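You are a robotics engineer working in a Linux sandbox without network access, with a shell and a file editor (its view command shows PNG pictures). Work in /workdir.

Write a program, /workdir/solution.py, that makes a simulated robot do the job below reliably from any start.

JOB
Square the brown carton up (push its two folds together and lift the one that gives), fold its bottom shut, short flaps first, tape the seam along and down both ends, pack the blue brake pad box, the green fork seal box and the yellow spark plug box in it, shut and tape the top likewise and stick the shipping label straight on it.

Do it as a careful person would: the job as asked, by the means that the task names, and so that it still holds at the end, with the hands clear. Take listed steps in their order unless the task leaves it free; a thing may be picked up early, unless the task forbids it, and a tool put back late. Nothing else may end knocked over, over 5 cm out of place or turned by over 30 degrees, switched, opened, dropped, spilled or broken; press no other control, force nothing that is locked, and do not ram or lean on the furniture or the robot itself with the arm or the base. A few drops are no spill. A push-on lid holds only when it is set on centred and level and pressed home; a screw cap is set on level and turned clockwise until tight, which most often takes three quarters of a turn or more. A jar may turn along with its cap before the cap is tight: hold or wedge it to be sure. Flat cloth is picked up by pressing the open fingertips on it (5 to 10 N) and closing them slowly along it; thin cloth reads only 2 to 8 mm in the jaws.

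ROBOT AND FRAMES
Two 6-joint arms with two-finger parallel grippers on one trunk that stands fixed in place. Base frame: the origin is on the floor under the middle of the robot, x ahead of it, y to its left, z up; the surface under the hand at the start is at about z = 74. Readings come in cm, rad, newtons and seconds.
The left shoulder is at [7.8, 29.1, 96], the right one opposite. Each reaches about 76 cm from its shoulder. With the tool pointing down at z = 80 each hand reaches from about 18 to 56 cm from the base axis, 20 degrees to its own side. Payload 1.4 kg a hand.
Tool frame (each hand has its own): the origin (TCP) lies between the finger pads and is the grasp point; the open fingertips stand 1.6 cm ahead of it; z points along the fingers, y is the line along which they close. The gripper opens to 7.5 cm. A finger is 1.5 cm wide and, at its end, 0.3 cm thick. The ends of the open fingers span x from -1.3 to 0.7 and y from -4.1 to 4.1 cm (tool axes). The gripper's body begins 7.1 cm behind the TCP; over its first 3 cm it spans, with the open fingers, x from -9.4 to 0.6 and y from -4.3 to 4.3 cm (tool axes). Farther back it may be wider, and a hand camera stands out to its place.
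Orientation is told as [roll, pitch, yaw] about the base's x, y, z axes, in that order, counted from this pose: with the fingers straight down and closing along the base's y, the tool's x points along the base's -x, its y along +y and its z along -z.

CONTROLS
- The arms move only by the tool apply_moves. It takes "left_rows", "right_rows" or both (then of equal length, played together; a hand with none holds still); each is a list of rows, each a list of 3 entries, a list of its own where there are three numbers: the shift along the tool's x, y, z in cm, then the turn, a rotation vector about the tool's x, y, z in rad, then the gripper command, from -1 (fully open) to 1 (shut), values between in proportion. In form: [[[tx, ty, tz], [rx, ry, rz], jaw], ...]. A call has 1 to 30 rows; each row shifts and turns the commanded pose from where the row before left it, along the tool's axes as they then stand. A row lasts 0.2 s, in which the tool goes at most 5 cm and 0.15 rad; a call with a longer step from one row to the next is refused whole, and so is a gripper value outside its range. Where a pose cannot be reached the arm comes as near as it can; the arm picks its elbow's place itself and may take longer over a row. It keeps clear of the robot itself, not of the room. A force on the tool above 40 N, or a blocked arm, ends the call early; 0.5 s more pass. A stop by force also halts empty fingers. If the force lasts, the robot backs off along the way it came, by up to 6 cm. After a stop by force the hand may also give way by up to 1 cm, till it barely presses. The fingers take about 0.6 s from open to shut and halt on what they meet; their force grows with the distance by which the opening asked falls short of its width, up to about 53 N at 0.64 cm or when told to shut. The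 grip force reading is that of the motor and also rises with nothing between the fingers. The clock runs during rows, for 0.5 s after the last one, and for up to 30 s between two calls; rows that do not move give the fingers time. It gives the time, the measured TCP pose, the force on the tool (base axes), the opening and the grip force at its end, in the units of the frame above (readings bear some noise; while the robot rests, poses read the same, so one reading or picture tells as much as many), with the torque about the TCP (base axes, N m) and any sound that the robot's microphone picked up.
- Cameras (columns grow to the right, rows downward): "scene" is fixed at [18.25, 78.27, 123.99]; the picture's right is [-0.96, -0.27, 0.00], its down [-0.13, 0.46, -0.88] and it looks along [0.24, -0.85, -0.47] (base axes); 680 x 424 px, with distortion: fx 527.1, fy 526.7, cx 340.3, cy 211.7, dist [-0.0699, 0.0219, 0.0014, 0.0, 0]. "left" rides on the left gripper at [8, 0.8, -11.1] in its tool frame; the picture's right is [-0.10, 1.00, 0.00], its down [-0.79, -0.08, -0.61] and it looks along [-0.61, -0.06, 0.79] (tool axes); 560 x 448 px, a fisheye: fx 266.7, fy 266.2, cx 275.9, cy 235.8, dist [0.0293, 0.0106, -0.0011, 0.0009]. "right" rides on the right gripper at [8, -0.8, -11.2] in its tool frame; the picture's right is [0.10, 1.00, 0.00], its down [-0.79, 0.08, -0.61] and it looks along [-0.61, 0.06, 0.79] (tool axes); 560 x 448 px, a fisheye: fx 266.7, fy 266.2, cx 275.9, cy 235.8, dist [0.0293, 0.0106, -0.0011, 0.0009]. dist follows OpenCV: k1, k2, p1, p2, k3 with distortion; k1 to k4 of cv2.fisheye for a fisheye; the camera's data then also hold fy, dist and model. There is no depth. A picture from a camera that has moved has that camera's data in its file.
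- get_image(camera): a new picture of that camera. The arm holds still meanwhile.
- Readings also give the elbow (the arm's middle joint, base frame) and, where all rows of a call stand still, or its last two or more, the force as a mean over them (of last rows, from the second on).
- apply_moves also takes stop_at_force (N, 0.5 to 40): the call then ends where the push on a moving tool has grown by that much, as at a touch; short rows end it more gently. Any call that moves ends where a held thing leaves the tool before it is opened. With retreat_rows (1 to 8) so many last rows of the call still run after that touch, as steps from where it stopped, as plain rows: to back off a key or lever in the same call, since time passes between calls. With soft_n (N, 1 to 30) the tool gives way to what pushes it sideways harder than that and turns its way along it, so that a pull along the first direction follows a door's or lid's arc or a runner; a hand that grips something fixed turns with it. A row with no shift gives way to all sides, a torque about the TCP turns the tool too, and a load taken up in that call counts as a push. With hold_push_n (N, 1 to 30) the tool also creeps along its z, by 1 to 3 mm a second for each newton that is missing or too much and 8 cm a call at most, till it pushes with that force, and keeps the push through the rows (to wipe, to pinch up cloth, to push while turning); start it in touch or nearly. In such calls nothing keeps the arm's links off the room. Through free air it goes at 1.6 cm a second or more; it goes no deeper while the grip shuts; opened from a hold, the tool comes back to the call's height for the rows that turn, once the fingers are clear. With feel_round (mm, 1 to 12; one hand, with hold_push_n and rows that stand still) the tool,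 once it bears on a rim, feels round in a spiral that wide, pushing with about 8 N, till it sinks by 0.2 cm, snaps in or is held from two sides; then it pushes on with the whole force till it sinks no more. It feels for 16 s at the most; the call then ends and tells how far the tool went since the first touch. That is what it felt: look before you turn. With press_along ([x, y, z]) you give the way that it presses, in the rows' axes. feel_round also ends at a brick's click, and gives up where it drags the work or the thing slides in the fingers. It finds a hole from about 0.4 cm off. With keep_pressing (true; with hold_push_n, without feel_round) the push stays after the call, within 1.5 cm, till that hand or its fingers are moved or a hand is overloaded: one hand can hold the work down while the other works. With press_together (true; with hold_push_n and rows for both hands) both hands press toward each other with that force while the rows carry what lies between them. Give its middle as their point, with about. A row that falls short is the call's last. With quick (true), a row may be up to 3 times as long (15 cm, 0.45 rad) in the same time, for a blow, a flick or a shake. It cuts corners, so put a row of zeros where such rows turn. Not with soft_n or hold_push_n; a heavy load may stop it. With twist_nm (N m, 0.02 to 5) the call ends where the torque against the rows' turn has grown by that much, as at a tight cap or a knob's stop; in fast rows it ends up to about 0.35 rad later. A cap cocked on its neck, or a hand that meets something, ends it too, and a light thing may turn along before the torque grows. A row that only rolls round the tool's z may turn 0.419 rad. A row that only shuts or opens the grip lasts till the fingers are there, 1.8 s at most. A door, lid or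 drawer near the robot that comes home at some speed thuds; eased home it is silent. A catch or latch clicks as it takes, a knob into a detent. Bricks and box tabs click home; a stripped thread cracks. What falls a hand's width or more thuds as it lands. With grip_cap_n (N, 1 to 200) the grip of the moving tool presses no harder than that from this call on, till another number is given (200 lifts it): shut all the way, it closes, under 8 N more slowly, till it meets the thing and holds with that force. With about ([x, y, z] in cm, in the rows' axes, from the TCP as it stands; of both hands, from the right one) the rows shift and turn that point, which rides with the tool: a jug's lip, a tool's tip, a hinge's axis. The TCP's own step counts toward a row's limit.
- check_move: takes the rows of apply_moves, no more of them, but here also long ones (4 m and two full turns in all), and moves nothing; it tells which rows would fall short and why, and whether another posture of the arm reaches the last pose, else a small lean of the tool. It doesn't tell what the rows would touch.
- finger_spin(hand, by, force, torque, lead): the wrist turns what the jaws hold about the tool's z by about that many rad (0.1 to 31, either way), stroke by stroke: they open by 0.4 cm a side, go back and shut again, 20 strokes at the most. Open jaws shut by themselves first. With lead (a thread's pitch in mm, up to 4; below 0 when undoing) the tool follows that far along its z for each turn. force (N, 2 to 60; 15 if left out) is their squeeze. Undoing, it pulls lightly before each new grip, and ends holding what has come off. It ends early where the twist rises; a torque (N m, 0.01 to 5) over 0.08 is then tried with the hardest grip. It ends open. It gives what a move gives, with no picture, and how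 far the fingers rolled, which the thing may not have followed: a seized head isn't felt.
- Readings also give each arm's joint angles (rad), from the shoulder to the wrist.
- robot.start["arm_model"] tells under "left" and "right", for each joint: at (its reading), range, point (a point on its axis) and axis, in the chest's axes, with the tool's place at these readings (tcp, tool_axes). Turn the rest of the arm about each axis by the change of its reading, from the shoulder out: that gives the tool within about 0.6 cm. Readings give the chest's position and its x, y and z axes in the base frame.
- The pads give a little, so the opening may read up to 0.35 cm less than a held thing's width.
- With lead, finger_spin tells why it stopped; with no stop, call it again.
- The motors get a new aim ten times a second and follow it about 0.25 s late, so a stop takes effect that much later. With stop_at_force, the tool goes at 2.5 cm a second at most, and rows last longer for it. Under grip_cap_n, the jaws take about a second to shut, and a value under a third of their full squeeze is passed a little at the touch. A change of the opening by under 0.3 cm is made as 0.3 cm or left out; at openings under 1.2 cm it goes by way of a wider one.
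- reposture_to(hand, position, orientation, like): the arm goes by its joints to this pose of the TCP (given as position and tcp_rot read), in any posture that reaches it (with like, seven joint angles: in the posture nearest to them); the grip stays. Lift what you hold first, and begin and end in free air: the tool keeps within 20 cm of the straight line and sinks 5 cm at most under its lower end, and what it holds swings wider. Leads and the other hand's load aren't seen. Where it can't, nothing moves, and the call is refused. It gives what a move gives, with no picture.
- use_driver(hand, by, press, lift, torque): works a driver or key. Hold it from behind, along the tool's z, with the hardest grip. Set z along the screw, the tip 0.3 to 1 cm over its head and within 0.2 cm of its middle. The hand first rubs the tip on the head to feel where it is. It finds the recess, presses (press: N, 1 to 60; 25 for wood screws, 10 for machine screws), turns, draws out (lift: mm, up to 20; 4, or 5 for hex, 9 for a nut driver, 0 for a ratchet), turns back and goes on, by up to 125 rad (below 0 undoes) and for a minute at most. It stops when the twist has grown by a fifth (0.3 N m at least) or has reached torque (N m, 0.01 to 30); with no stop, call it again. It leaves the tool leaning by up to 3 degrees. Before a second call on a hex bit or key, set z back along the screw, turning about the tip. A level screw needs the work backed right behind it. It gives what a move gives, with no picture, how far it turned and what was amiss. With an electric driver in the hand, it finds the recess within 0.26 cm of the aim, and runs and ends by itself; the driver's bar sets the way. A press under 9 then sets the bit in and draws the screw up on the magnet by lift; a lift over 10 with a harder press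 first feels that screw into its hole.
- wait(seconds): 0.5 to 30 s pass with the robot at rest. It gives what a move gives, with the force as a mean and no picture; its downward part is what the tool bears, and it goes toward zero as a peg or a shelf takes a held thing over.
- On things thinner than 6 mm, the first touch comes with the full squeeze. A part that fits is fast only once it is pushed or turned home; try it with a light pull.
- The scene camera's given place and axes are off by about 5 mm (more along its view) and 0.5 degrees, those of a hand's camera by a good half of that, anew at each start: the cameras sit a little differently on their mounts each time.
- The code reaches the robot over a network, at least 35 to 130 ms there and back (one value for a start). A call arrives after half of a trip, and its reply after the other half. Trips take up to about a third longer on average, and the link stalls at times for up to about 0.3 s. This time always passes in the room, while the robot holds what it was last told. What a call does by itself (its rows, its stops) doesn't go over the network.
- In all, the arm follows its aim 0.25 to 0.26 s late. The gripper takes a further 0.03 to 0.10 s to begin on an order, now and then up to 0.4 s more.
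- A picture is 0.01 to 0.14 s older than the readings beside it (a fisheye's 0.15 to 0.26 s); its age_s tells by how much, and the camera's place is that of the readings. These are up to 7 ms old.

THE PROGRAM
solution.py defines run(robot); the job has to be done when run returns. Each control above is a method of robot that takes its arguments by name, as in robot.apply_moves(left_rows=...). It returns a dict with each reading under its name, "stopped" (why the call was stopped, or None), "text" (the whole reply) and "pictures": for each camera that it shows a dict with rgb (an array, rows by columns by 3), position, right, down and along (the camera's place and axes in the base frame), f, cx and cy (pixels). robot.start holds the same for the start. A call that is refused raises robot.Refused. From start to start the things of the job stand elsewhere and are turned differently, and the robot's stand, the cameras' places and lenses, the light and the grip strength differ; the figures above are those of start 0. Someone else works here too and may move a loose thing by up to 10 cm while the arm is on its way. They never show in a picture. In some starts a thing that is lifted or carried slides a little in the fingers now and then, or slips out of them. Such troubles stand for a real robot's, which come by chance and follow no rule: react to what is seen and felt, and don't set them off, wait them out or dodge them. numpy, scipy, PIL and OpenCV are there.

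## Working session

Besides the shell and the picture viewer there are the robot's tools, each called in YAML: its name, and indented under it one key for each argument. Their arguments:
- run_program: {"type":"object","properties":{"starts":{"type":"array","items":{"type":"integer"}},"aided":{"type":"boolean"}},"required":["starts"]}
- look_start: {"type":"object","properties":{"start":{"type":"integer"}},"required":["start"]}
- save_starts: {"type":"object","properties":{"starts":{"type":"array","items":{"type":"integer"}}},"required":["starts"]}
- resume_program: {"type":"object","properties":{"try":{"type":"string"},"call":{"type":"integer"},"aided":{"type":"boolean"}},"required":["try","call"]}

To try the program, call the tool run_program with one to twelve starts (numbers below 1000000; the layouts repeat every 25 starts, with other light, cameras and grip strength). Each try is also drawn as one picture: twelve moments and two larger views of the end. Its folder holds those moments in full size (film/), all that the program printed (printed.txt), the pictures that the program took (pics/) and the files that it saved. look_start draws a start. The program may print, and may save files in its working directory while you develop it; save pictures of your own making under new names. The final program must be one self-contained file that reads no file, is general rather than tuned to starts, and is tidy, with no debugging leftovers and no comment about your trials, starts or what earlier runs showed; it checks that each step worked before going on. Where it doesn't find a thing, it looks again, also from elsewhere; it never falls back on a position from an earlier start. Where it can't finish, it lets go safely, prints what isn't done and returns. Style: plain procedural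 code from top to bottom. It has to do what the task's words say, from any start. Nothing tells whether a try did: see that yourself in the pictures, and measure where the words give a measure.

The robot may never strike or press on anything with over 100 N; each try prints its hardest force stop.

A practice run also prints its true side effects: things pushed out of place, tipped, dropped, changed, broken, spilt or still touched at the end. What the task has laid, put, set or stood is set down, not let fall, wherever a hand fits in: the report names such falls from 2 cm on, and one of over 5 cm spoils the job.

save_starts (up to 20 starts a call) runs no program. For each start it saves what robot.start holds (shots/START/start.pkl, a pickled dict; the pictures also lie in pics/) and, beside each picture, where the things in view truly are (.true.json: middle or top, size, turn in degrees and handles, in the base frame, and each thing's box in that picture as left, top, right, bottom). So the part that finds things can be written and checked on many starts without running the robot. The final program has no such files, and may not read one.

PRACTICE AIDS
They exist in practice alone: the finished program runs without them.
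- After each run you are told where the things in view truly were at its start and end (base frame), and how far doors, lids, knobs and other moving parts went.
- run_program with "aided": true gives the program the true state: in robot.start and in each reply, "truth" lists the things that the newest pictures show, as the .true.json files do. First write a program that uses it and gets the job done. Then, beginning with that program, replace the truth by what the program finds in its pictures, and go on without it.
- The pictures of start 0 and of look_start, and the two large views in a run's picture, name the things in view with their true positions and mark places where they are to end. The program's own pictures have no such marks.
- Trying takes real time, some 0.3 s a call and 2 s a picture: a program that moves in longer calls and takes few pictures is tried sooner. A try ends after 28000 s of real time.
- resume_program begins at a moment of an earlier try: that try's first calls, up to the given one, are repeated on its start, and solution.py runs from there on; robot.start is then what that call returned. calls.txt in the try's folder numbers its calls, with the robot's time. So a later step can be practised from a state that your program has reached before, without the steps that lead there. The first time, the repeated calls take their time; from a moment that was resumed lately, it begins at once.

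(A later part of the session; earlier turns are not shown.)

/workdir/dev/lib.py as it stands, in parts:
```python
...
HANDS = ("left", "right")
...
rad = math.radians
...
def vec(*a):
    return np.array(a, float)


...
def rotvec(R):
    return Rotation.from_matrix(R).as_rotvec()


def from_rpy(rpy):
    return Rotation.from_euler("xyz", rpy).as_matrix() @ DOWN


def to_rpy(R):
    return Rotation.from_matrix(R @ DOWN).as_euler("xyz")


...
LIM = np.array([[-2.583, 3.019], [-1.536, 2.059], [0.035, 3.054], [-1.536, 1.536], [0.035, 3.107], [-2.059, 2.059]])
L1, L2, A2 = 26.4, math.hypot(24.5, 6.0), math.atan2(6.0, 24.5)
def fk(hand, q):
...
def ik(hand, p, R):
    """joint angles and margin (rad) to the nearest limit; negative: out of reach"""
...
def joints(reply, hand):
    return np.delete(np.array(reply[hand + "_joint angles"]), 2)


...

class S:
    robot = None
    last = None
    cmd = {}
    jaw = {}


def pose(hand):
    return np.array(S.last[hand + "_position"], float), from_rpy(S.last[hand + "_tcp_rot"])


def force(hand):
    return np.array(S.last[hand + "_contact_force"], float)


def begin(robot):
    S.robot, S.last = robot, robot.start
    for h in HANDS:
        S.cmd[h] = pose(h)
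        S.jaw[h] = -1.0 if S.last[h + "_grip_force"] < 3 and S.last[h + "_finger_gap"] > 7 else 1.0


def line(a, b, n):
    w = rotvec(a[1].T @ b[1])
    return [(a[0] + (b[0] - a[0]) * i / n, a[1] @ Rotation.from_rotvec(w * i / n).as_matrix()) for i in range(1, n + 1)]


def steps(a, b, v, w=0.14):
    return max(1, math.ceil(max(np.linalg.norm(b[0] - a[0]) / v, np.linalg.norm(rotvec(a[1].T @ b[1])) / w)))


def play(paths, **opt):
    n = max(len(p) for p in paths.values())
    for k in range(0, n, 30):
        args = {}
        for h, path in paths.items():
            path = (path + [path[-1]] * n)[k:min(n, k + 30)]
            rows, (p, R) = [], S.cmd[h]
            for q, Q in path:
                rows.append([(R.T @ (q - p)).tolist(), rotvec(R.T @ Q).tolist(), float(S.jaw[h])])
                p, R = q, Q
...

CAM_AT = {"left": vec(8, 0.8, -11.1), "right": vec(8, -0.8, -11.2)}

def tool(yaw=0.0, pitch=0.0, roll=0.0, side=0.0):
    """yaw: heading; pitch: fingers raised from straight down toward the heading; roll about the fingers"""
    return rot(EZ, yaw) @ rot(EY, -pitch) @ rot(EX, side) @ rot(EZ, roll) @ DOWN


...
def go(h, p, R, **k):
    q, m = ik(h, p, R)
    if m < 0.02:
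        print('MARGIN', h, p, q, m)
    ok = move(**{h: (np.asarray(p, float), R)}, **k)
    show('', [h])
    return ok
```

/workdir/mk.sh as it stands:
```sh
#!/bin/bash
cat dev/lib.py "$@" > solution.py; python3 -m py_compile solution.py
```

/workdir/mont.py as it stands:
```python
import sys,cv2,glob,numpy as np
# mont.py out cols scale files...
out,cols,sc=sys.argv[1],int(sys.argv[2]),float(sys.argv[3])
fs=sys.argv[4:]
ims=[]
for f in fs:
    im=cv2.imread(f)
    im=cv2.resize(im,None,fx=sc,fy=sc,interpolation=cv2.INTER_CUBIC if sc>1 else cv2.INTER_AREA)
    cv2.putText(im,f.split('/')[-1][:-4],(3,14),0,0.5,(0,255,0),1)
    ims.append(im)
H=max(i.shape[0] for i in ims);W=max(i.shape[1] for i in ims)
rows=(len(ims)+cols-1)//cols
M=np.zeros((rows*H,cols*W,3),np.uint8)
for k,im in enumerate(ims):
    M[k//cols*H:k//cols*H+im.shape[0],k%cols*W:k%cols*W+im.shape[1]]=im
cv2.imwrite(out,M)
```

```bash
cd /workdir; python3 - <<'E'
s=open('dev/lib.py').read()
a=s.index('class S:'); b=s.index('CAM_AT =')
new='''class S:
    robot = None
    last = None
    cmd = {}    # pose last commanded
    aim = {}    # pose last wanted
    lag = {}    # side of each joint's friction band, -1..1
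    trim = {}   # joint offsets that make up for sag
    jaw = {}


FRICTION = np.radians([0.33, 0.72, 0.95, 1.5, 1.4, 1.4])


def pose(hand):
    return np.array(S.last[hand + "_position"], float), from_rpy(S.last[hand + "_tcp_rot"])


def force(hand):
    return np.array(S.last[hand + "_contact_force"], float)


def resync(h):
    S.cmd[h] = S.aim[h] = pose(h)
    S.lag[h], S.trim[h] = np.zeros(6), np.zeros(6)


def begin(robot):
    S.robot, S.last = robot, robot.start
    for h in HANDS:
        resync(h)
        S.jaw[h] = -1.0 if S.last[h + "_finger_gap"] > 7 else 1.0


def line(a, b, n):
    w = rotvec(a[1].T @ b[1])
    return [(a[0] + (b[0] - a[0]) * i / n, a[1] @ Rotation.from_rotvec(w * i / n).as_matrix()) for i in range(1, n + 1)]


def steps(a, b, v, w):
    return max(1, math.ceil(max(np.linalg.norm(b[0] - a[0]) / v, np.linalg.norm(rotvec(a[1].T @ b[1])) / w)))


def commands(h, path):
    out, q0 = [], ik(h, *S.aim[h])[0]
    for goal in path:
        q, m = ik(h, *goal)
        if m < 0.01:
            print("MARGIN", h, goal[0], q, round(m, 2))
        S.lag[h] = np.clip(S.lag[h] + (q - q0) / (0.5 * FRICTION), -1, 1)
        q0 = q
        c = np.clip(q + S.lag[h] * FRICTION + S.trim[h], LIM[:, 0] + 0.01, LIM[:, 1] - 0.01)
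        c[2] = max(c[2], A2 + 0.12)
        out.append(fk(h, c)[:2])
    S.aim[h] = path[-1]
    return out


def play(paths, **opt):
    n = max(len(p) for p in paths.values())
    cmds = {h: commands(h, (p + [p[-1]] * n)[:n]) for h, p in paths.items()}
    rows = {h: [] for h in paths}
    ends = {h: [] for h in paths}
    for i in range(n):
        k = max(steps(S.cmd[h], cmds[h][i], 4.9, 0.147) for h in paths)
        for h in paths:
            for q, Q in line(S.cmd[h], cmds[h][i], k):
                p, R = S.cmd[h]
                rows[h].append([(R.T @ (q - p)).tolist(), rotvec(R.T @ Q).tolist(), float(S.jaw[h])])
                S.cmd[h] = (q, Q)
    n = len(rows[h])
    for k in range(0, n, 30):
        S.last = S.robot.apply_moves(**{h + "_rows": r[k:k + 30] for h, r in rows.items()}, **opt)
        if S.last["stopped"]:
            print("STOP", S.last["stopped"])
            for h in paths:
                resync(h)
            return False
    return True


def move(v=4.0, w=0.11, opt={}, **goals):
    n = max(steps(S.aim[h], g, v, w) for h, g in goals.items())
    return play({h: line(S.aim[h], g, n) for h, g in goals.items()}, **opt)


def settle(*hands, rounds=2, tol=0.25):
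    for _ in range(rounds):
        todo = []
        for h in hands:
            p, R = pose(h)
            if np.linalg.norm(p - S.aim[h][0]) > tol or np.linalg.norm(rotvec(R.T @ S.aim[h][1])) > tol * 0.07:
                todo.append(h)
                e = ik(h, *S.aim[h])[0] - joints(S.last, h)
                S.trim[h] = S.trim[h] + e
                S.lag[h] = np.where(np.abs(e) > 0.4 * FRICTION, np.clip(S.lag[h] + 1.2 * np.sign(e), -1, 1), S.lag[h])
        if not todo:
            return
        play({h: [S.aim[h]] for h in todo})


def grip(hand, jaw, **opt):
    S.jaw[hand] = jaw
    S.last = S.robot.apply_moves(**{hand + "_rows": [[[0, 0, 0], [0, 0, 0], jaw]] * 2}, **opt)


def snap(cam):
    r = S.robot.get_image(camera=cam)
    S.img = r
    return r["pictures"][cam]


def show(tag="", hands=HANDS):
    for h in hands:
        p, R = pose(h)
        print(f"{tag:8s}{h[0]} t={S.last['time']:.1f} p={p.round(1)} e={(p - S.aim[h][0]).round(1)} er={np.degrees(rotvec(R @ S.aim[h][1].T)).round(1)} F={force(h)} gap={S.last[h + '_finger_gap']} gf={S.last[h + '_grip_force']}")


def truth(reply=None):
    return {t["name"].replace('brown carton ', ''): t for t in (reply or S.last).get("truth", [])}


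def tc(tag='', reply=None):
    T = truth(reply)
    c = T.get('brown carton')
    print(f'{tag:8s}', c and (c['centre'], c['yaw'], c['tilt']), ' '.join(f"{''.join(w[0] for w in k.split())}={t['now']:.0f}" for k, t in sorted(T.items(), key=lambda k: k[0].split()[::-1]) if 'now' in t))


'''
open('dev/lib.py','w').write(s[:a]+new+s[b:])
E
cat > dev/e1.py <<'E'

def at_tip(p, R):
    return np.asarray(p, float) - R @ vec(-0.3, 0, 1.6), R

def run(robot):
    begin(robot)
    xc, yc = 48, -7
    S.jaw['left'] = S.jaw['right'] = 1
    RL = tool(0, 15, 0, -20); RR = tool(0, 15, 0, 20)
    move(left=at_tip((xc, yc+13, 82), RL), right=at_tip((xc, yc-28, 82), RR)); show('above')
    settle('left', 'right'); show('settle')
    for z in (76, 75, 74.3, 73.6):
        move(v=1.5, left=at_tip((xc, yc+13, z), RL), right=at_tip((xc, yc-28, z), RR)); show('z%.1f' % z)
    for d in (1.5, 3, 4):
        move(v=0.5, left=at_tip((xc, yc+13-min(d,2.2), 74.0), RL), right=at_tip((xc, yc-28+d, 74.0), RR)); show('in%.1f' % d); tc()
    snap('scene')
    a0 = 0
    for a1 in (10, 30, 60, 90):
        path = [at_tip((xc, yc-11-13.2*math.cos(rad(a))-0.4*math.sin(rad(a)), 74.0+13.2*math.sin(rad(a))), RR) for a in np.arange(a0+2.5, a1+.1, 2.5)]
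        play({'right': path}); show('a%d' % a1); snap('scene'); tc('', S.img)
        a0 = a1
    move(v=1, right=at_tip((xc, yc-24, 88), RR)); snap('scene'); tc('rel', S.img)
    S.last = robot.wait(seconds=10); tc('10s')
E
./mk.sh dev/e1.py
```

```text
(no output)
```

run_program:
  starts: [18]
  aided: true

```text
start 18: the program ran to its end; ended at 36 s after 22 calls; force stops 0; side effects: none; picture: runs/007_start18/film.png
truly, at the start (base frame, cm): brown carton middle [48.0, -7.0, 74.2], turned -90.0 degrees; blue brake pad box middle [40.9, 29.7, 75.8], turned 0.0 degrees; brown carton inside top [43.5, -7.0, 81.8], turned -90.0 degrees; green fork seal box middle [40.6, 14.8, 75.7], turned -1.0 degrees; yellow spark plug box middle [41.3, 22.2, 75.7], turned 1.0 degrees; shipping label middle [58.4, 14.0, 81.5], turned -103.0 degrees; brown carton front bottom flap middle [39.1, -7.0, 74.2], turned to 0.0 degrees (shut 90.0, open 0.0); brown carton left bottom flap middle [39.5, -3.5, 74.8], turned to 0.0 degrees (shut 90.0, open 0.0); orange spares tray middle [40.9, 22.2, 74.7], turned -90.0 degrees; brown carton back bottom flap middle [39.1, -22.0, 75.1], turned to 0.0 degrees (shut 90.0, open 0.0); brown carton left wall middle [48.0, -3.5, 74.8], turned to 2.0 degrees (shut 90.0, open 0.0); brown carton right bottom flap middle [39.5, -25.5, 74.4], turned to -0.0 degrees (shut 90.0, open 0.0); brown carton back wall middle [48.0, -22.0, 75.1], turned to 178.0 degrees (shut 90.0, open 0.0); brown carton right wall middle [48.0, -25.5, 74.4], turned to 2.0 degrees (shut 90.0, open 0.0); brown carton left top flap middle [56.5, -3.5, 74.8], turned to 0.0 degrees (shut 90.0, open 0.0); brown carton front top flap middle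 [56.9, -7.0, 74.2], turned to 0.0 degrees (shut 90.0, open 0.0)
truly, at the end (base frame, cm): brown carton middle [48.0, -5.7, 74.2], turned -93.0 degrees; blue brake pad box middle [40.9, 29.7, 75.8], turned 0.0 degrees; brown carton inside top [43.6, -5.5, 81.8], turned -93.0 degrees; green fork seal box middle [40.6, 14.8, 75.7], turned -1.0 degrees; yellow spark plug box middle [41.3, 22.2, 75.7], turned 1.0 degrees; shipping label middle [58.4, 14.0, 81.5], turned -103.0 degrees; brown carton left wall middle [48.2, -2.2, 74.8], turned to 2.0 degrees (shut 90.0, open 0.0); brown carton left bottom flap middle [39.7, -1.8, 74.8], turned to 0.0 degrees (shut 90.0, open 0.0); brown carton left top flap middle [56.7, -2.6, 74.8], turned to 0.0 degrees (shut 90.0, open 0.0); brown carton front bottom flap middle [39.2, -5.3, 74.2], turned to 0.0 degrees (shut 90.0, open 0.0); label feeder middle [60.9, 13.4, 77.7], turned -103.0 degrees; brown carton right wall middle [47.2, -24.2, 74.4], turned to 2.0 degrees (shut 90.0, open 0.0); orange spares tray middle [40.9, 22.2, 74.7], turned -90.0 degrees; brown carton back wall middle [47.3, -20.7, 75.1], turned to 178.0 degrees (shut 90.0, open 0.0); brown carton right top flap middle [55.7, -24.6, 74.4], turned to -0.0 degrees (shut 90.0, open 0.0); brown carton right bottom flap middle [38.7, -23.8, 74.4], turned to -0.0 degrees (shut 90.0, open 0.0)
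truly, parts that move: brown carton front bottom flap turns from 90 (shut) to 0 (open) degrees: 0 at the start, 0 to 0 on the way, 0 at the end; brown carton left bottom flap turns from 90 (shut) to 0 (open) degrees: 0 at the start, 0 to 0 on the way, 0 at the end; brown carton back bottom flap turns from 90 (shut) to 0 (open) degrees: 0 at the start, 0 to 0 on the way, 0 at the end; brown carton left wall turns from 90 (shut) to 0 (open) degrees: 2 at the start, 2 to 2 on the way, 2 at the end; brown carton right bottom flap turns from 90 (shut) to 0 (open) degrees: -0 at the start, -0 to -0 on the way, -0 at the end; brown carton back wall turns from 90 (shut) to 0 (open) degrees: 178 at the start, 178 to 178 on the way, 178 at the end; brown carton right wall turns from 90 (shut) to 0 (open) degrees: 2 at the start, 2 to 2 on the way, 2 at the end; brown carton left top flap turns from 90 (shut) to 0 (open) degrees: 0 at the start, 0 to 0 on the way, 0 at the end
9
z73.6   r t=8.1 p=[ 47.4 -35.5  75.6] e=[0.1 0.  0.6] er=[-0.4 -0.3 -0.8] F=[-0.6 -1.9  4.7] gap=0.0 gf=44.7
in1.5   l t=9.5 p=[47.1  6.5 75.6] e=[-0.3  1.5  0.2] er=[2.9 1.5 1.3] F=[-4.4  4.   4.6] gap=0.0 gf=45.4
in1.5   r t=9.5 p=[ 47.4 -35.3  75.7] e=[ 0.1 -1.3  0.3] er=[-2.5 -0.1 -2.4] F=[ 0.1 -5.   6.2] gap=0.0 gf=44.9
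         ([48.0, -7.0, 74.2], -90.0, 0) bbf=0 fbf=0 lbf=0 rbf=-0 ltf=0 rtf=-0 bw=178 lw=2 rw=2
in3.0   l t=10.7 p=[47.1  6.3 75.6] e=[-0.3  1.9  0.2] er=[3.7 1.4 1.5] F=[-3.1  5.   4.4] gap=0.0 gf=45.3
in3.0   r t=10.7 p=[ 47.5 -35.   75.7] e=[ 0.2 -2.5  0.3] er=[-4.9 -0.1 -2.9] F=[ 1.4 -6.6  6.1] gap=0.0 gf=44.8
         ([48.0, -7.0, 74.2], -90.0, 0) bbf=0 fbf=0 lbf=0 rbf=-0 ltf=0 rtf=-0 bw=178 lw=2 rw=2
in4.0   l t=11.7 p=[47.   6.3 75.6] e=[-0.3  1.9  0.2] er=[3.8 1.5 1.6] F=[-3.5  4.9  4.6] gap=0.0 gf=45.0
in4.0   r t=11.7 p=[ 47.8 -33.2  75.7] e=[ 0.5 -1.7  0.3] er=[-4.8 -0.6 -2.5] F=[ 2.6 -2.   1.8] gap=0.0 gf=44.9
         ([48.0, -7.0, 74.2], -90.0, 0) bbf=0 lbf=0 rbf=-0 btf=0 ltf=0 rtf=-0 bw=178 lw=2 rw=2
a10     l t=13.2 p=[47.   6.3 75.6] e=[-0.3  1.9  0.2] er=[3.8 1.5 1.6] F=[-3.3  4.8  5.2] gap=0.0 gf=45.0
a10     r t=13.2 p=[ 46.3 -32.2  76.5] e=[-1.1 -0.6 -1.2] er=[-2.5  3.1 -1.7] F=[ 0.2 -0.5 -1.5] gap=0.0 gf=44.4
         ([48.0, -5.8, 74.2], -93.0, 0) bbf=0 fbf=0 lbf=0 rbf=-0 btf=0 ltf=0 bw=178 lw=2 rw=2
a30     l t=15.6 p=[47.   6.3 75.6] e=[-0.3  1.9  0.2] er=[3.9 1.6 1.7] F=[-4.   5.3  6.2] gap=0.0 gf=44.4
a30     r t=15.6 p=[ 46.5 -30.4  80.9] e=[-0.8 -0.3 -1.1] er=[-2.   2.6 -1.5] F=[-0.6 -0.8 -2.2] gap=0.0 gf=44.4
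         ([48.0, -5.7, 74.2], -93.0, 0) bbf=0 fbf=0 lbf=0 rbf=-0 btf=0 ltf=0 rtf=-0 bw=178 lw=2 rw=2
a60     l t=18.7 p=[47.   6.3 75.6] e=[-0.3  1.9  0.2] er=[3.9 1.6 1.7] F=[-3.3  5.8  5.6] gap=0.0 gf=44.8
a60     r t=18.7 p=[ 46.6 -25.4  85.8] e=[-0.7  0.1 -1. ] er=[-0.9  2.7 -1.4] F=[-0.9 -1.1 -2.2] gap=0.0 gf=44.7
         ([48.0, -5.7, 74.2], -93.0, 0) bbf=0 fbf=0 lbf=0 rbf=-0 btf=0 ltf=0 rtf=-0 bw=178 lw=2 rw=2
a90     l t=21.9 p=[47.   6.3 75.6] e=[-0.3  1.9  0.2] er=[4.  1.6 1.7] F=[-3.9  5.3  5.6] gap=0.0 gf=44.8
a90     r t=21.9 p=[ 46.6 -19.   87.6] e=[-0.7 -0.  -0.9] er=[-1.1  2.4 -1.5] F=[-0.8 -0.6 -1.8] gap=0.0 gf=44.5
         ([48.0, -5.7, 74.2], -93.0, 0) bbf=0 fbf=0 lbf=0 rbf=-0 btf=0 ltf=0 bw=178 lw=2 rw=2
rel      ([48.0, -5.7, 74.2], -93.0, 0) fbf=0 lbf=0 ftf=0 ltf=0 rtf=-0 bw=178 lw=2 rw=2
10s      ([48.0, -5.7, 74.2], -93.0, 0) fbf=0 lbf=0 ftf=0 ltf=0 rtf=-0 bw=178 lw=2 rw=2
```

```bash
cd /workdir; head -12 runs/007_start18/printed.txt; python3 mont.py v/a.png 2 1.2 $(ls runs/007_start18/pics/*.png | grep -v 000_ | head -2)
```

```text
above   l t=2.5 p=[47.3  6.2 83.8] e=[-0.1 -0.3  0.5] er=[-1.  -0.2  0.4] F=[-3.7  2.  -0.8] gap=0.0 gf=44.5
above   r t=2.5 p=[ 47.7 -36.1  83.5] e=[ 0.4 -0.6  0.2] er=[-0.6 -1.1 -0.2] F=[-4.3  1.5 -0.1] gap=0.0 gf=44.9
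settle  l t=4.2 p=[47.2  6.7 83.3] e=[-0.1  0.2 -0.1] er=[ 0.8  0.2 -0.2] F=[-3.6  1.1 -0.1] gap=0.0 gf=44.8
settle  r t=4.2 p=[ 47.6 -35.4  83.6] e=[0.2 0.1 0.2] er=[ 0.2 -0.4 -0.2] F=[-1.8  0.1  0.7] gap=0.0 gf=44.4
z76.0   l t=5.6 p=[46.8  6.9 76.9] e=[-0.6  0.4 -0.5] er=[ 1.2  1.2 -0.2] F=[-0.7  0.4  1. ] gap=0.0 gf=44.7
z76.0   r t=5.6 p=[ 47.2 -35.4  77.2] e=[-0.2  0.1 -0.2] er=[-0.   0.1 -0.6] F=[ 0.8 -1.   1.8] gap=0.0 gf=44.9
z75.0   l t=6.4 p=[46.9  6.8 76.1] e=[-0.4  0.3 -0.3] er=[ 1.1  0.8 -0.1] F=[ 0.  -0.3  0.8] gap=0.0 gf=44.6
z75.0   r t=6.4 p=[ 47.3 -35.5  76.3] e=[-0.1  0.  -0.1] er=[-0.3 -0.1 -0.7] F=[ 0.2 -0.5  1.5] gap=0.0 gf=44.6
z74.3   l t=7.2 p=[47.1  6.7 75.6] e=[-0.3  0.2 -0.1] er=[ 0.9  0.5 -0.2] F=[0.5 0.1 1.2] gap=0.0 gf=44.3
z74.3   r t=7.2 p=[ 47.4 -35.5  75.6] e=[ 0.1  0.  -0. ] er=[-0.4 -0.3 -0.7] F=[ 0.6 -1.3  2.3] gap=0.0 gf=44.7
z73.6   l t=8.1 p=[47.1  6.7 75.5] e=[-0.3  0.2  0.5] er=[ 0.9  0.5 -0.2] F=[0.  0.4 6.3] gap=0.0 gf=44.9
z73.6   r t=8.1 p=[ 47.4 -35.5  75.6] e=[0.1 0.  0.6] er=[-0.4 -0.3 -0.8] F=[-0.6 -1.9  4.7] gap=0.0 gf=44.7
```

View /workdir/v/a.png

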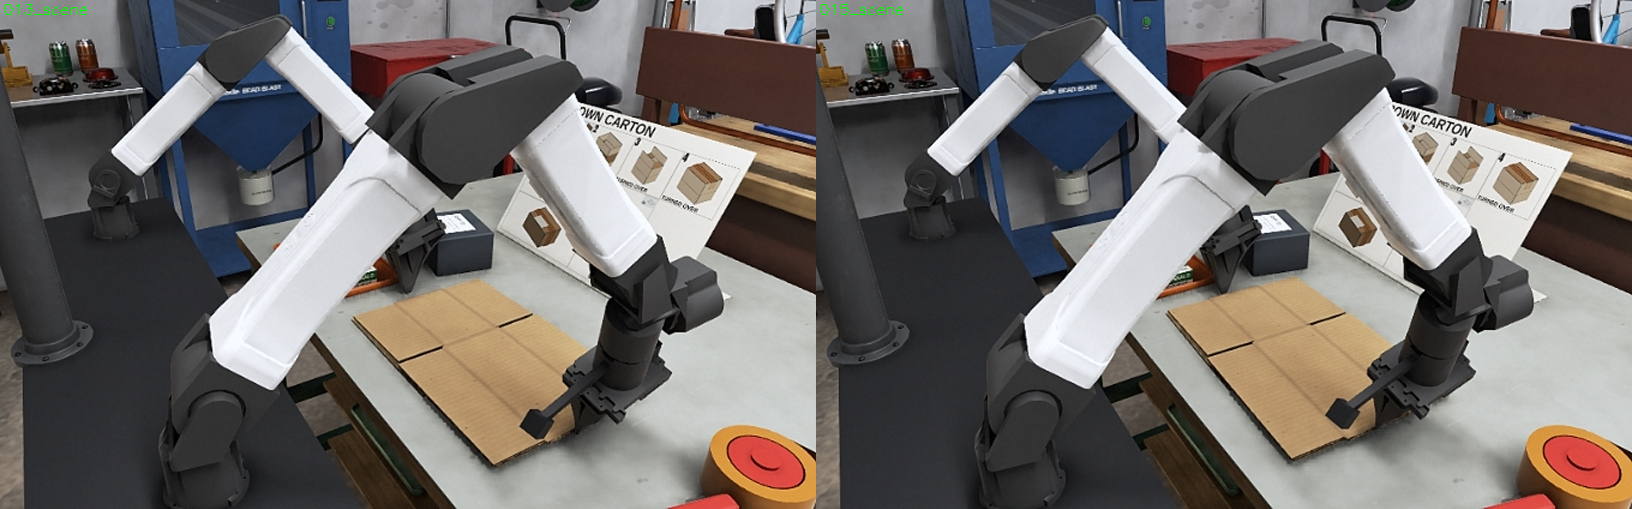

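```bash
cd /workdir; python3 - <<'E'
s=open('dev/lib.py').read()
s=s.replace('''def show(tag="", hands=HANDS):
    for h in hands:
        p, R = pose(h)
        print(''','''def log(*a):
    with open('log.txt', 'a') as f:
        print(*a, file=f)


def showq(tag="", hands=HANDS):
    for h in hands:
        log(f"{tag:8s}{h[0]} cmd-meas", np.degrees(ik(h, *S.cmd[h])[0] - joints(S.last, h)).round(1), 'lag', S.lag[h].round(1), 'trim', np.degrees(S.trim[h]).round(1), 'F', force(h))


def show(tag="", hands=HANDS):
    for h in hands:
        p, R = pose(h)
        log(''')
s=s.replace("    print(f'{tag:8s}', c and","    log(f'{tag:8s}', c and")
s=s.replace('print("MARGIN"','log("MARGIN"').replace('print("STOP"','log("STOP"').replace("print('MARGIN'","log('MARGIN'")
s+='''
def at_tip(p, R):
    return np.asarray(p, float) - R @ vec(-0.3, 0, 1.6), R

'''
open('dev/lib.py','w').write(s)
E
cat > dev/e1.py <<'E'

def run(robot):
    begin(robot)
    H=['right']
    S.jaw['right'] = 1
    RR = tool(0, 15, 0, 20)
    move(right=at_tip((48, -35, 82), RR)); showq('above',H)
    for v in (3,1,0.3):
        for p in ((48,-35,90),(48,-27,90),(40,-27,90),(40,-27,82),(40,-35,82),(48,-35,82)):
            move(v=v,right=at_tip(p, RR)); showq('v%.1f'%v,H)
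    move(right=at_tip((48, -37, 76), RR)); showq('above',H)
    for z in (74.5,74,73.5,73,72.5,72,74,78,82):
        move(v=0.5,right=at_tip((48, -37, z), RR)); showq('z%.1f'%z,H)
    for p in ((48,-35,90),(48,-27,90),(40,-27,90),(40,-27,82),(40,-35,82),(48,-35,82)):
        move(v=1,right=at_tip(p, RR)); showq('v1',H)
E
./mk.sh dev/e1.py
```

```text
(no output)
```

run_program:
  starts: [18]

```text
start 18: the program ran to its end; ended at 85 s after 35 calls; force stops 0; side effects: none; picture: runs/008_start18/film.png
truly, at the start (base frame, cm): brown carton middle [48.0, -7.0, 74.2], turned -90.0 degrees; blue brake pad box middle [40.9, 29.7, 75.8], turned 0.0 degrees; brown carton inside top [43.5, -7.0, 81.8], turned -90.0 degrees; green fork seal box middle [40.6, 14.8, 75.7], turned -1.0 degrees; yellow spark plug box middle [41.3, 22.2, 75.7], turned 1.0 degrees; shipping label middle [58.4, 14.0, 81.5], turned -103.0 degrees; brown carton front bottom flap middle [39.1, -7.0, 74.2], turned to 0.0 degrees (shut 90.0, open 0.0); brown carton left bottom flap middle [39.5, -3.5, 74.8], turned to 0.0 degrees (shut 90.0, open 0.0); orange spares tray middle [40.9, 22.2, 74.7], turned -90.0 degrees; brown carton back bottom flap middle [39.1, -22.0, 75.1], turned to 0.0 degrees (shut 90.0, open 0.0); brown carton left wall middle [48.0, -3.5, 74.8], turned to 2.0 degrees (shut 90.0, open 0.0); brown carton right bottom flap middle [39.5, -25.5, 74.4], turned to -0.0 degrees (shut 90.0, open 0.0); brown carton back wall middle [48.0, -22.0, 75.1], turned to 178.0 degrees (shut 90.0, open 0.0); brown carton right wall middle [48.0, -25.5, 74.4], turned to 2.0 degrees (shut 90.0, open 0.0); brown carton left top flap middle [56.5, -3.5, 74.8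], turned to 0.0 degrees (shut 90.0, open 0.0); brown carton front top flap middle [56.9, -7.0, 74.2], turned to 0.0 degrees (shut 90.0, open 0.0)
truly, at the end (base frame, cm): brown carton middle [48.0, -7.0, 74.2], turned -90.0 degrees; blue brake pad box middle [40.9, 29.7, 75.8], turned 0.0 degrees; brown carton inside top [43.5, -7.0, 81.8], turned -90.0 degrees; green fork seal box middle [40.6, 14.8, 75.7], turned -1.0 degrees; yellow spark plug box middle [41.3, 22.2, 75.7], turned 1.0 degrees; shipping label middle [58.4, 14.0, 81.5], turned -103.0 degrees; brown carton right wall middle [48.0, -25.5, 74.4], turned to 2.0 degrees (shut 90.0, open 0.0); brown carton right bottom flap middle [39.5, -25.5, 74.4], turned to -0.0 degrees (shut 90.0, open 0.0); brown carton back wall middle [48.0, -22.0, 75.1], turned to 178.0 degrees (shut 90.0, open 0.0); brown carton right top flap middle [56.5, -25.5, 74.4], turned to -0.0 degrees (shut 90.0, open 0.0); brown carton back bottom flap middle [39.1, -22.0, 75.1], turned to 0.0 degrees (shut 90.0, open 0.0); red tape gun middle [53.4, -50.0, 76.9], turned -16.0 degrees; brown carton back top flap middle [56.9, -22.0, 75.1], turned to 0.0 degrees (shut 90.0, open 0.0); orange spares tray middle [40.9, 22.2, 74.7], turned -90.0 degrees; brown carton front bottom flap middle [39.1, -7.0, 74.2], turned to 0.0 degrees (shut 90.0, open 0.0); brown carton front top flap middle [56.9, -7.0, 74.2], turned to 0.0 degrees (shut 90.0, open 0.0)
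truly, parts that move: brown carton front bottom flap turns from 90 (shut) to 0 (open) degrees: 0 at the start, 0 to 0 on the way, 0 at the end; brown carton left bottom flap turns from 90 (shut) to 0 (open) degrees: 0 at the start, 0 to 0 on the way, 0 at the end; brown carton back bottom flap turns from 90 (shut) to 0 (open) degrees: 0 at the start, 0 to 0 on the way, 0 at the end; brown carton left wall turns from 90 (shut) to 0 (open) degrees: 2 at the start, 2 to 2 on the way, 2 at the end; brown carton right bottom flap turns from 90 (shut) to 0 (open) degrees: -0 at the start, -0 to -0 on the way, -0 at the end; brown carton back wall turns from 90 (shut) to 0 (open) degrees: 178 at the start, 178 to 178 on the way, 178 at the end; brown carton right wall turns from 90 (shut) to 0 (open) degrees: 2 at the start, 2 to 2 on the way, 2 at the end; brown carton left top flap turns from 90 (shut) to 0 (open) degrees: 0 at the start, 0 to 0 on the way, 0 at the end
```

```bash
cd /workdir; cat > last.sh <<'E'
#!/bin/bash
ls -d /workdir/runs/* | sort | tail -1
E
chmod +x last.sh; cat $(./last.sh)/log.txt
```

```text
above   r cmd-meas [ 0.1  1.5 -1.3  0.1 -1.6 -0.9] lag [-1.   1.  -1.  -0.3 -1.  -1. ] trim [0. 0. 0. 0. 0. 0.] F [-4.2  1.5  1. ]
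v3.0    r cmd-meas [ 0.1 -0.6 -0.9  1.8 -1.  -0.7] lag [-1. -1. -1.  1. -1. -1.] trim [0. 0. 0. 0. 0. 0.] F [ 0.4  1.1 -0.8]
v3.0    r cmd-meas [ 0.  -1.2  0.5 -1.1  1.   1.4] lag [ 1. -1.  1. -1.  1.  1.] trim [0. 0. 0. 0. 0. 0.] F [ 4.  -0.1  1. ]
v3.0    r cmd-meas [-0.5 -1.   1.  -1.6 -0.1 -1. ] lag [-1.  -1.   1.  -1.   0.7 -0.6] trim [0. 0. 0. 0. 0. 0.] F [2.3 0.1 0.2]
v3.0    r cmd-meas [-0.3  0.5  0.8 -2.1 -0.1 -0.5] lag [-1.   1.   1.  -1.   0.7 -0.6] trim [0. 0. 0. 0. 0. 0.] F [0.2 0.2 0.8]
v3.0    r cmd-meas [-0.3  1.1 -0.9  1.1 -1.5 -1.8] lag [-1.  1. -1.  1. -1. -1.] trim [0. 0. 0. 0. 0. 0.] F [-2.5  1.1  0.4]
v3.0    r cmd-meas [ 0.2  1.3 -1.   1.6  0.4  1. ] lag [ 1.   1.  -1.   1.  -0.3  1. ] trim [0. 0. 0. 0. 0. 0.] F [-3.3  1.7 -0.2]
v1.0    r cmd-meas [ 0.1 -1.3 -0.9  0.9  0.4  0.6] lag [ 1.  -1.  -1.   1.  -0.3  1. ] trim [0. 0. 0. 0. 0. 0.] F [-0.8 -1.1 -2.1]
v1.0    r cmd-meas [ 0.2 -1.6  1.  -1.   0.9  1. ] lag [ 1. -1.  1. -1.  1.  1.] trim [0. 0. 0. 0. 0. 0.] F [ 3.6 -1.3  0.6]
v1.0    r cmd-meas [-0.3 -1.2  0.7 -0.7 -0.  -0.9] lag [-1.  -1.   1.  -1.   0.7 -0.6] trim [0. 0. 0. 0. 0. 0.] F [2.5 0.2 0. ]
v1.0    r cmd-meas [-0.2  0.9  0.6 -1.   0.1 -0.5] lag [-1.   1.   1.  -1.   0.7 -0.6] trim [0. 0. 0. 0. 0. 0.] F [-0.3  0.9  1.4]
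v1.0    r cmd-meas [-0.2  0.8 -0.7  0.8 -1.1 -1.1] lag [-1.  1. -1.  1. -1. -1.] trim [0. 0. 0. 0. 0. 0.] F [-2.8  1.2  0.6]
v1.0    r cmd-meas [ 0.3  1.1 -0.8  0.7  0.5  0.9] lag [ 1.   1.  -1.   1.  -0.3  1. ] trim [0. 0. 0. 0. 0. 0.] F [-3.8  1.  -1.3]
v0.3    r cmd-meas [ 0.3 -1.8 -0.7  0.4  0.5  0.5] lag [ 1.  -1.  -1.   1.  -0.3  1. ] trim [0. 0. 0. 0. 0. 0.] F [-0.5 -1.1 -1.8]
v0.3    r cmd-meas [ 0.5 -2.1  1.8 -1.4  0.8  1.2] lag [ 1. -1.  1. -1.  1.  1.] trim [0. 0. 0. 0. 0. 0.] F [4.7 0.4 0.5]
v0.3    r cmd-meas [ 0.1 -1.4  1.3 -1.1  0.1 -0.5] lag [-1.  -1.   1.  -1.   0.7 -0.6] trim [0. 0. 0. 0. 0. 0.] F [ 3.4 -0.4  0.8]
v0.3    r cmd-meas [ 0.3  0.6  1.2 -1.1  0.1  0.1] lag [-1.   1.   1.  -1.   0.7 -0.6] trim [0. 0. 0. 0. 0. 0.] F [1.1 1.5 2.1]
v0.3    r cmd-meas [-0.2  0.4  0.2 -0.3 -0.9 -0.3] lag [-1.  1. -1.  1. -1. -1.] trim [0. 0. 0. 0. 0. 0.] F [-3.3  1.9  0.9]
v0.3    r cmd-meas [ 0.6  0.7 -0.2  0.2  0.8  1. ] lag [ 1.   1.  -1.   1.  -0.3  1. ] trim [0. 0. 0. 0. 0. 0.] F [-6.1  0.3 -0.1]
above   r cmd-meas [ 0.1  0.3  1.3 -2.5 -0.3 -0.8] lag [-1.   1.   1.  -1.  -0.8 -1. ] trim [0. 0. 0. 0. 0. 0.] F [0.8 0.  1. ]
z74.5   r cmd-meas [ 0.1  0.9  1.3 -1.4 -0.3 -0.4] lag [-1.   1.   1.  -1.  -0.8 -1. ] trim [0. 0. 0. 0. 0. 0.] F [0.4 0.3 1.5]
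z74.0   r cmd-meas [ 0.1  0.8  1.5 -1.2 -0.3 -0.4] lag [-1.   1.   1.  -1.  -0.8 -1. ] trim [0. 0. 0. 0. 0. 0.] F [-0.1  0.1  1.1]
z73.5   r cmd-meas [ 0.1  1.4  1.6 -1.9 -0.3 -0.4] lag [-1.   1.   1.  -1.  -0.8 -1. ] trim [0. 0. 0. 0. 0. 0.] F [-0.8 -0.9  4.1]
z73.0   r cmd-meas [ 0.2  2.   1.6 -2.6 -0.  -0.4] lag [-1.   1.   1.  -1.  -0.8 -1. ] trim [0. 0. 0. 0. 0. 0.] F [-1.  -0.2  5.9]
z72.5   r cmd-meas [ 0.3  2.6  1.7 -3.2  0.5 -0.4] lag [-1.   1.   1.  -1.  -0.8 -1. ] trim [0. 0. 0. 0. 0. 0.] F [-1.8  0.4  8.9]
z72.0   r cmd-meas [ 0.5  3.1  1.8 -3.9  1.  -0.4] lag [-1.   1.   1.  -1.  -0.8 -1. ] trim [0. 0. 0. 0. 0. 0.] F [-2.8  0.  11.5]
z74.0   r cmd-meas [ 0.5 -0.8  0.8  1.7  1.  -0.4] lag [-1.  -1.   0.3  1.  -0.8 -1. ] trim [0. 0. 0. 0. 0. 0.] F [ 0.4  0.5 -0.4]
z78.0   r cmd-meas [ 0.3 -2.   0.1  0.2  0.7 -0.2] lag [-1.  -1.  -1.   1.  -0.8 -1. ] trim [0. 0. 0. 0. 0. 0.] F [-0.3 -0.2 -1.7]
z82.0   r cmd-meas [ 0.3 -2.2  0.1  0.3  0.7 -0.2] lag [-1.  -1.  -1.   1.  -0.8 -1. ] trim [0. 0. 0. 0. 0. 0.] F [-0.5  0.5 -1.3]
v1      r cmd-meas [ 0.5 -2.2  0.4  0.3  1.1  0.9] lag [ 1.  -1.  -1.   1.  -0.3  1. ] trim [0. 0. 0. 0. 0. 0.] F [ 0.4 -0.9 -2.5]
v1      r cmd-meas [ 0.5 -2.2  1.9 -1.5  1.2  1.4] lag [ 1. -1.  1. -1.  1.  1.] trim [0. 0. 0. 0. 0. 0.] F [ 4.4 -1.2  0.8]
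v1      r cmd-meas [-0.1 -1.5  1.1 -0.7  0.3 -0.7] lag [-1.  -1.   1.  -1.   0.7 -0.6] trim [0. 0. 0. 0. 0. 0.] F [ 2.7 -0.4  0.4]
v1      r cmd-meas [ 0.1  0.1  1.7 -1.8  0.3 -0.1] lag [-1.   1.   1.  -1.   0.7 -0.6] trim [0. 0. 0. 0. 0. 0.] F [ 0.  -0.1  1.2]
v1      r cmd-meas [-0.1  0.4  0.1  0.2 -1.  -0.9] lag [-1.  1. -1.  1. -1. -1.] trim [0. 0. 0. 0. 0. 0.] F [-3.2  1.9  0.2]
v1      r cmd-meas [ 0.5  0.7 -0.3  0.7  0.6  1. ] lag [ 1.   1.  -1.   1.  -0.3  1. ] trim [0. 0. 0. 0. 0. 0.] F [-3.7  1.6 -0.3]
```

```bash
cd /workdir; cat > dev/e1.py <<'E'

def run(robot):
    begin(robot)
    H=['right']
    S.jaw['right'] = 1
    RR = tool(0, 15, 0, 20)
    move(right=at_tip((48, -35, 82), RR)); showq('above',H)
    r=robot.check_move(right_rows=[[[0,0,0],[0,0,0],1]]); log(r['text'], r.keys())
    r=robot.check_move(right_rows=[[[0,0,0],[0,0,0],1],[[0,0,60],[0,0,0],1]]); log(r['text'])
    log(S.cmd['right'][0], to_rpy(S.cmd['right'][1]))
    for k in range(6):
        S.last=robot.apply_moves(right_rows=[[[0,0,-0.3],[0,0,0],1]]*20); a=pose('right')
        S.last=robot.apply_moves(right_rows=[[[0,0,0.3],[0,0,0],1]]*20); b=pose('right')
        log(a[0],np.degrees(to_rpy(a[1])),b[0],np.degrees(to_rpy(b[1])))
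    for k in range(6):
        S.last=robot.apply_moves(right_rows=[[[0,1,0],[0,0,0],1]]*8); a=pose('right')
        S.last=robot.apply_moves(right_rows=[[[0,-1,0],[0,0,0],1]]*8); b=pose('right')
        log(a[0],np.degrees(to_rpy(a[1])),b[0],np.degrees(to_rpy(b[1])))
    for k in range(6):
        S.last=robot.apply_moves(right_rows=[[[0,0,0],[0.013,0.004,0],1]]*8); a=pose('right')
        S.last=robot.apply_moves(right_rows=[[[0,0,0],[-0.013*8,-0.004*8,0],1]]); b=pose('right')
        log(a[0],np.degrees(to_rpy(a[1])),b[0],np.degrees(to_rpy(b[1])))
    for k in range(4):
        Q=Rotation.from_rotvec([0.12,0,0]).as_matrix()
        S.last=robot.apply_moves(right_rows=[[[0,4,0],[0.12,0,0],1]]); a=pose('right')
        S.last=robot.apply_moves(right_rows=[[(Q.T@vec(0,-4,0)).tolist(),[-0.12,0,0],1]]); b=pose('right')
        log(a[0],np.degrees(to_rpy(a[1])),b[0],np.degrees(to_rpy(b[1])))
E
./mk.sh dev/e1.py
```

```text
(no output)
```

run_program:
  starts: [18]

```text
start 18: the program ran to its end; ended at 110 s after 47 calls; force stops 0; side effects: none; picture: runs/009_start18/film.png
truly, at the start (base frame, cm): brown carton middle [48.0, -7.0, 74.2], turned -90.0 degrees; blue brake pad box middle [40.9, 29.7, 75.8], turned 0.0 degrees; brown carton inside top [43.5, -7.0, 81.8], turned -90.0 degrees; green fork seal box middle [40.6, 14.8, 75.7], turned -1.0 degrees; yellow spark plug box middle [41.3, 22.2, 75.7], turned 1.0 degrees; shipping label middle [58.4, 14.0, 81.5], turned -103.0 degrees; brown carton front bottom flap middle [39.1, -7.0, 74.2], turned to 0.0 degrees (shut 90.0, open 0.0); brown carton left bottom flap middle [39.5, -3.5, 74.8], turned to 0.0 degrees (shut 90.0, open 0.0); orange spares tray middle [40.9, 22.2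, 74.7], turned -90.0 degrees; brown carton back bottom flap middle [39.1, -22.0, 75.1], turned to 0.0 degrees (shut 90.0, open 0.0); brown carton left wall middle [48.0, -3.5, 74.8], turned to 2.0 degrees (shut 90.0, open 0.0); brown carton right bottom flap middle [39.5, -25.5, 74.4], turned to -0.0 degrees (shut 90.0, open 0.0); brown carton back wall middle [48.0, -22.0, 75.1], turned to 178.0 degrees (shut 90.0, open 0.0); brown carton right wall middle [48.0, -25.5, 74.4], turned to 2.0 degrees (shut 90.0, open 0.0); brown carton left top flap middle [56.5, -3.5, 74.8], turned to 0.0 degrees (shut 90.0, open 0.0); brown carton front top flap middle [56.9, -7.0, 74.2], turned to 0.0 degrees (shut 90.0, open 0.0)
truly, at the end (base frame, cm): brown carton middle [48.0, -7.0, 74.2], turned -90.0 degrees; blue brake pad box middle [40.9, 29.7, 75.8], turned 0.0 degrees; brown carton inside top [43.5, -7.0, 81.8], turned -90.0 degrees; green fork seal box middle [40.6, 14.8, 75.7], turned -1.0 degrees; yellow spark plug box middle [41.3, 22.2, 75.7], turned 1.0 degrees; shipping label middle [58.4, 14.0, 81.5], turned -103.0 degrees; brown carton right wall middle [48.0, -25.5, 74.4], turned to 2.0 degrees (shut 90.0, open 0.0); brown carton right bottom flap middle [39.5, -25.5, 74.4], turned to -0.0 degrees (shut 90.0, open 0.0); brown carton right top flap middle [56.5, -25.5, 74.4], turned to -0.0 degrees (shut 90.0, open 0.0); brown carton back wall middle [48.0, -22.0, 75.1], turned to 178.0 degrees (shut 90.0, open 0.0); red tape gun middle [53.4, -50.0, 76.9], turned -16.0 degrees; brown carton back bottom flap middle [39.1, -22.0, 75.1], turned to 0.0 degrees (shut 90.0, open 0.0); brown carton back top flap middle [56.9, -22.0, 75.1], turned to 0.0 degrees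 (shut 90.0, open 0.0); orange spares tray middle [40.9, 22.2, 74.7], turned -90.0 degrees; brown carton front bottom flap middle [39.1, -7.0, 74.2], turned to 0.0 degrees (shut 90.0, open 0.0); brown carton front top flap middle [56.9, -7.0, 74.2], turned to 0.0 degrees (shut 90.0, open 0.0)
truly, parts that move: brown carton front bottom flap turns from 90 (shut) to 0 (open) degrees: 0 at the start, 0 to 0 on the way, 0 at the end; brown carton left bottom flap turns from 90 (shut) to 0 (open) degrees: 0 at the start, 0 to 0 on the way, 0 at the end; brown carton back bottom flap turns from 90 (shut) to 0 (open) degrees: 0 at the start, 0 to 0 on the way, 0 at the end; brown carton left wall turns from 90 (shut) to 0 (open) degrees: 2 at the start, 2 to 2 on the way, 2 at the end; brown carton right bottom flap turns from 90 (shut) to 0 (open) degrees: -0 at the start, -0 to -0 on the way, -0 at the end; brown carton back wall turns from 90 (shut) to 0 (open) degrees: 178 at the start, 178 to 178 on the way, 178 at the end; brown carton right wall turns from 90 (shut) to 0 (open) degrees: 2 at the start, 2 to 2 on the way, 2 at the end; brown carton left top flap turns from 90 (shut) to 0 (open) degrees: 0 at the start, 0 to 0 on the way, 0 at the end
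```

```bash
cd /workdir; cat $(./last.sh)/log.txt
```

```text
above   r cmd-meas [ 0.1  1.5 -1.5  0.1 -1.9 -1.6] lag [-1.   1.  -1.  -0.3 -1.  -1. ] trim [0. 0. 0. 0. 0. 0.] F [-3.8  0.8  0.8]
every row is in reach dict_keys(['stopped', 'text', 'every row is in reach', 'pictures'])
right hand would fall short: row 2 (row 2: the arm is stretched; short by 24.2 cm and 0.0 rad; no clear posture reaches the last pose from here)
[ 47.95 -35.67  83.35] [ 0.36 -0.29  0.02]
[ 45.9  -37.69  87.3 ] [ 20.57 -14.32   0.57] [ 48.25 -36.04  84.49] [ 19.77 -17.88   1.6 ]
[ 45.93 -37.66  87.32] [ 20.63 -14.44   0.63] [ 48.23 -36.06  84.46] [ 19.77 -17.93   1.6 ]
[ 45.92 -37.6   87.22] [ 20.63 -14.27   0.63] [ 48.35 -36.1   84.49] [ 19.82 -17.88   1.6 ]
[ 45.87 -37.62  87.33] [ 20.63 -14.32   0.57] [ 48.27 -36.06  84.49] [ 19.82 -17.88   1.6 ]
[ 45.96 -37.67  87.25] [ 20.68 -14.27   0.57] [ 48.27 -36.09  84.47] [ 19.77 -17.82   1.49]
[ 45.94 -37.65  87.26] [ 20.68 -14.27   0.57] [ 48.32 -36.07  84.53] [ 19.82 -17.88   1.6 ]
[ 46.99 -28.18  85.5 ] [ 21.31 -15.7    1.6 ] [ 47.84 -35.75  83.68] [ 19.6  -16.79   0.52]
[ 46.99 -28.2   85.55] [ 21.31 -15.7    1.6 ] [ 47.89 -35.73  83.75] [ 19.6  -16.9    0.52]
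[ 46.94 -28.19  85.53] [ 21.31 -15.7    1.6 ] [ 47.88 -35.69  83.7 ] [ 19.6  -16.79   0.52]
[ 47.03 -28.16  85.54] [ 21.31 -15.7    1.72] [ 47.83 -35.71  83.72] [ 19.6  -16.9    0.52]
[ 46.99 -28.15  85.54] [ 21.31 -15.7    1.6 ] [ 47.78 -35.68  83.68] [ 19.6  -16.79   0.52]
[ 46.96 -28.16  85.5 ] [ 21.31 -15.7    1.66] [ 47.92 -35.79  83.7 ] [ 19.6  -16.9    0.52]
[ 47.87 -35.69  83.53] [ 15.41 -15.41   1.78] [ 47.95 -35.83  83.81] [ 19.31 -16.67   0.52]
[ 47.86 -35.64  83.51] [ 15.3  -15.3    1.83] [ 47.9  -35.98  83.79] [ 19.02 -16.56   0.52]
[ 47.86 -35.7   83.52] [ 15.41 -15.3    1.83] [ 47.93 -35.9   83.84] [ 19.42 -16.67   0.52]
[ 47.88 -35.64  83.5 ] [ 15.41 -15.3    1.83] [ 47.95 -35.98  83.8 ] [ 19.08 -16.62   0.4 ]
[ 47.89 -35.72  83.53] [ 15.53 -15.41   1.78] [ 47.94 -36.01  83.84] [ 19.08 -16.73   0.63]
[ 47.94 -35.69  83.51] [ 15.53 -15.41   1.89] [ 47.92 -35.88  83.77] [ 19.48 -16.5    0.52]
[ 47.14 -31.29  84.11] [ 16.21 -15.01   2.98] [ 48.06 -36.51  83.66] [ 18.68 -16.9   -0.92]
[ 47.1  -31.16  84.1 ] [ 15.99 -15.3    2.98] [ 48.21 -36.48  83.65] [ 18.79 -17.02  -0.92]
[ 47.1  -31.26  84.12] [ 16.27 -15.3    2.81] [ 48.21 -36.42  83.74] [ 18.68 -16.96  -0.63]
[ 47.14 -31.24  84.16] [ 16.21 -15.3    2.81] [ 47.98 -36.42  83.71] [ 18.68 -17.02  -0.69]
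```

```bash
cd /workdir; python3 - <<'E'
s=open('dev/lib.py').read()
s=s.replace('''                rows[h].append([(R.T @ (q - p)).tolist(), rotvec(R.T @ Q).tolist(), float(S.jaw[h])])
                S.cmd[h] = (q, Q)
''','''                t, w = (R.T @ (q - p)).round(2), rotvec(R.T @ Q).round(3)
                t, w = t * (np.linalg.norm(t) > 0.045), w * (np.linalg.norm(w) > 0.0025)
                rows[h].append([t.tolist(), w.tolist(), float(S.jaw[h])])
                S.cmd[h] = (p + R @ t, R @ Rotation.from_rotvec(w).as_matrix())
''').replace("4.9, 0.147","4.85, 0.145")
open('dev/lib.py','w').write(s)
E
cat > dev/e1.py <<'E'

def run(robot):
    begin(robot)
    H=['right']
    S.jaw['right'] = 1
    RR = tool(0, 15, 0, 20)
    move(right=at_tip((48, -35, 82), RR)); showq('above',H)
    for v in (0.3,0.3,0.3,0.3):
        for p in ((48,-35,90),(48,-27,90),(40,-27,90),(40,-27,82),(40,-35,82),(48,-35,82)):
            move(v=v,right=at_tip(p, RR))
        showq('v%.1f'%v,H)
    for k in range(3):
        move(right=at_tip((48, -37, 76), RR))
        for z in (74.5,74,73.5,73,72.5,72,74,78,82):
            move(v=0.5,right=at_tip((48, -37, z), RR))
        for p in ((40,-35,82),(48,-35,82)):
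            move(v=0.3,right=at_tip(p, RR))
        showq('after',H)
    for k in range(3):
        move(right=at_tip((48, -37, 77), RR))
        move(v=0.3,right=at_tip((48, -37, 72), RR),opt=dict(stop_at_force=3+2*k)); show('touch',H)
        for p in ((48,-37,82),(40,-35,82),(48,-35,82)):
            move(v=0.3,right=at_tip(p, RR))
        showq('after',H)
E
./mk.sh dev/e1.py
```

```text
(no output)
```

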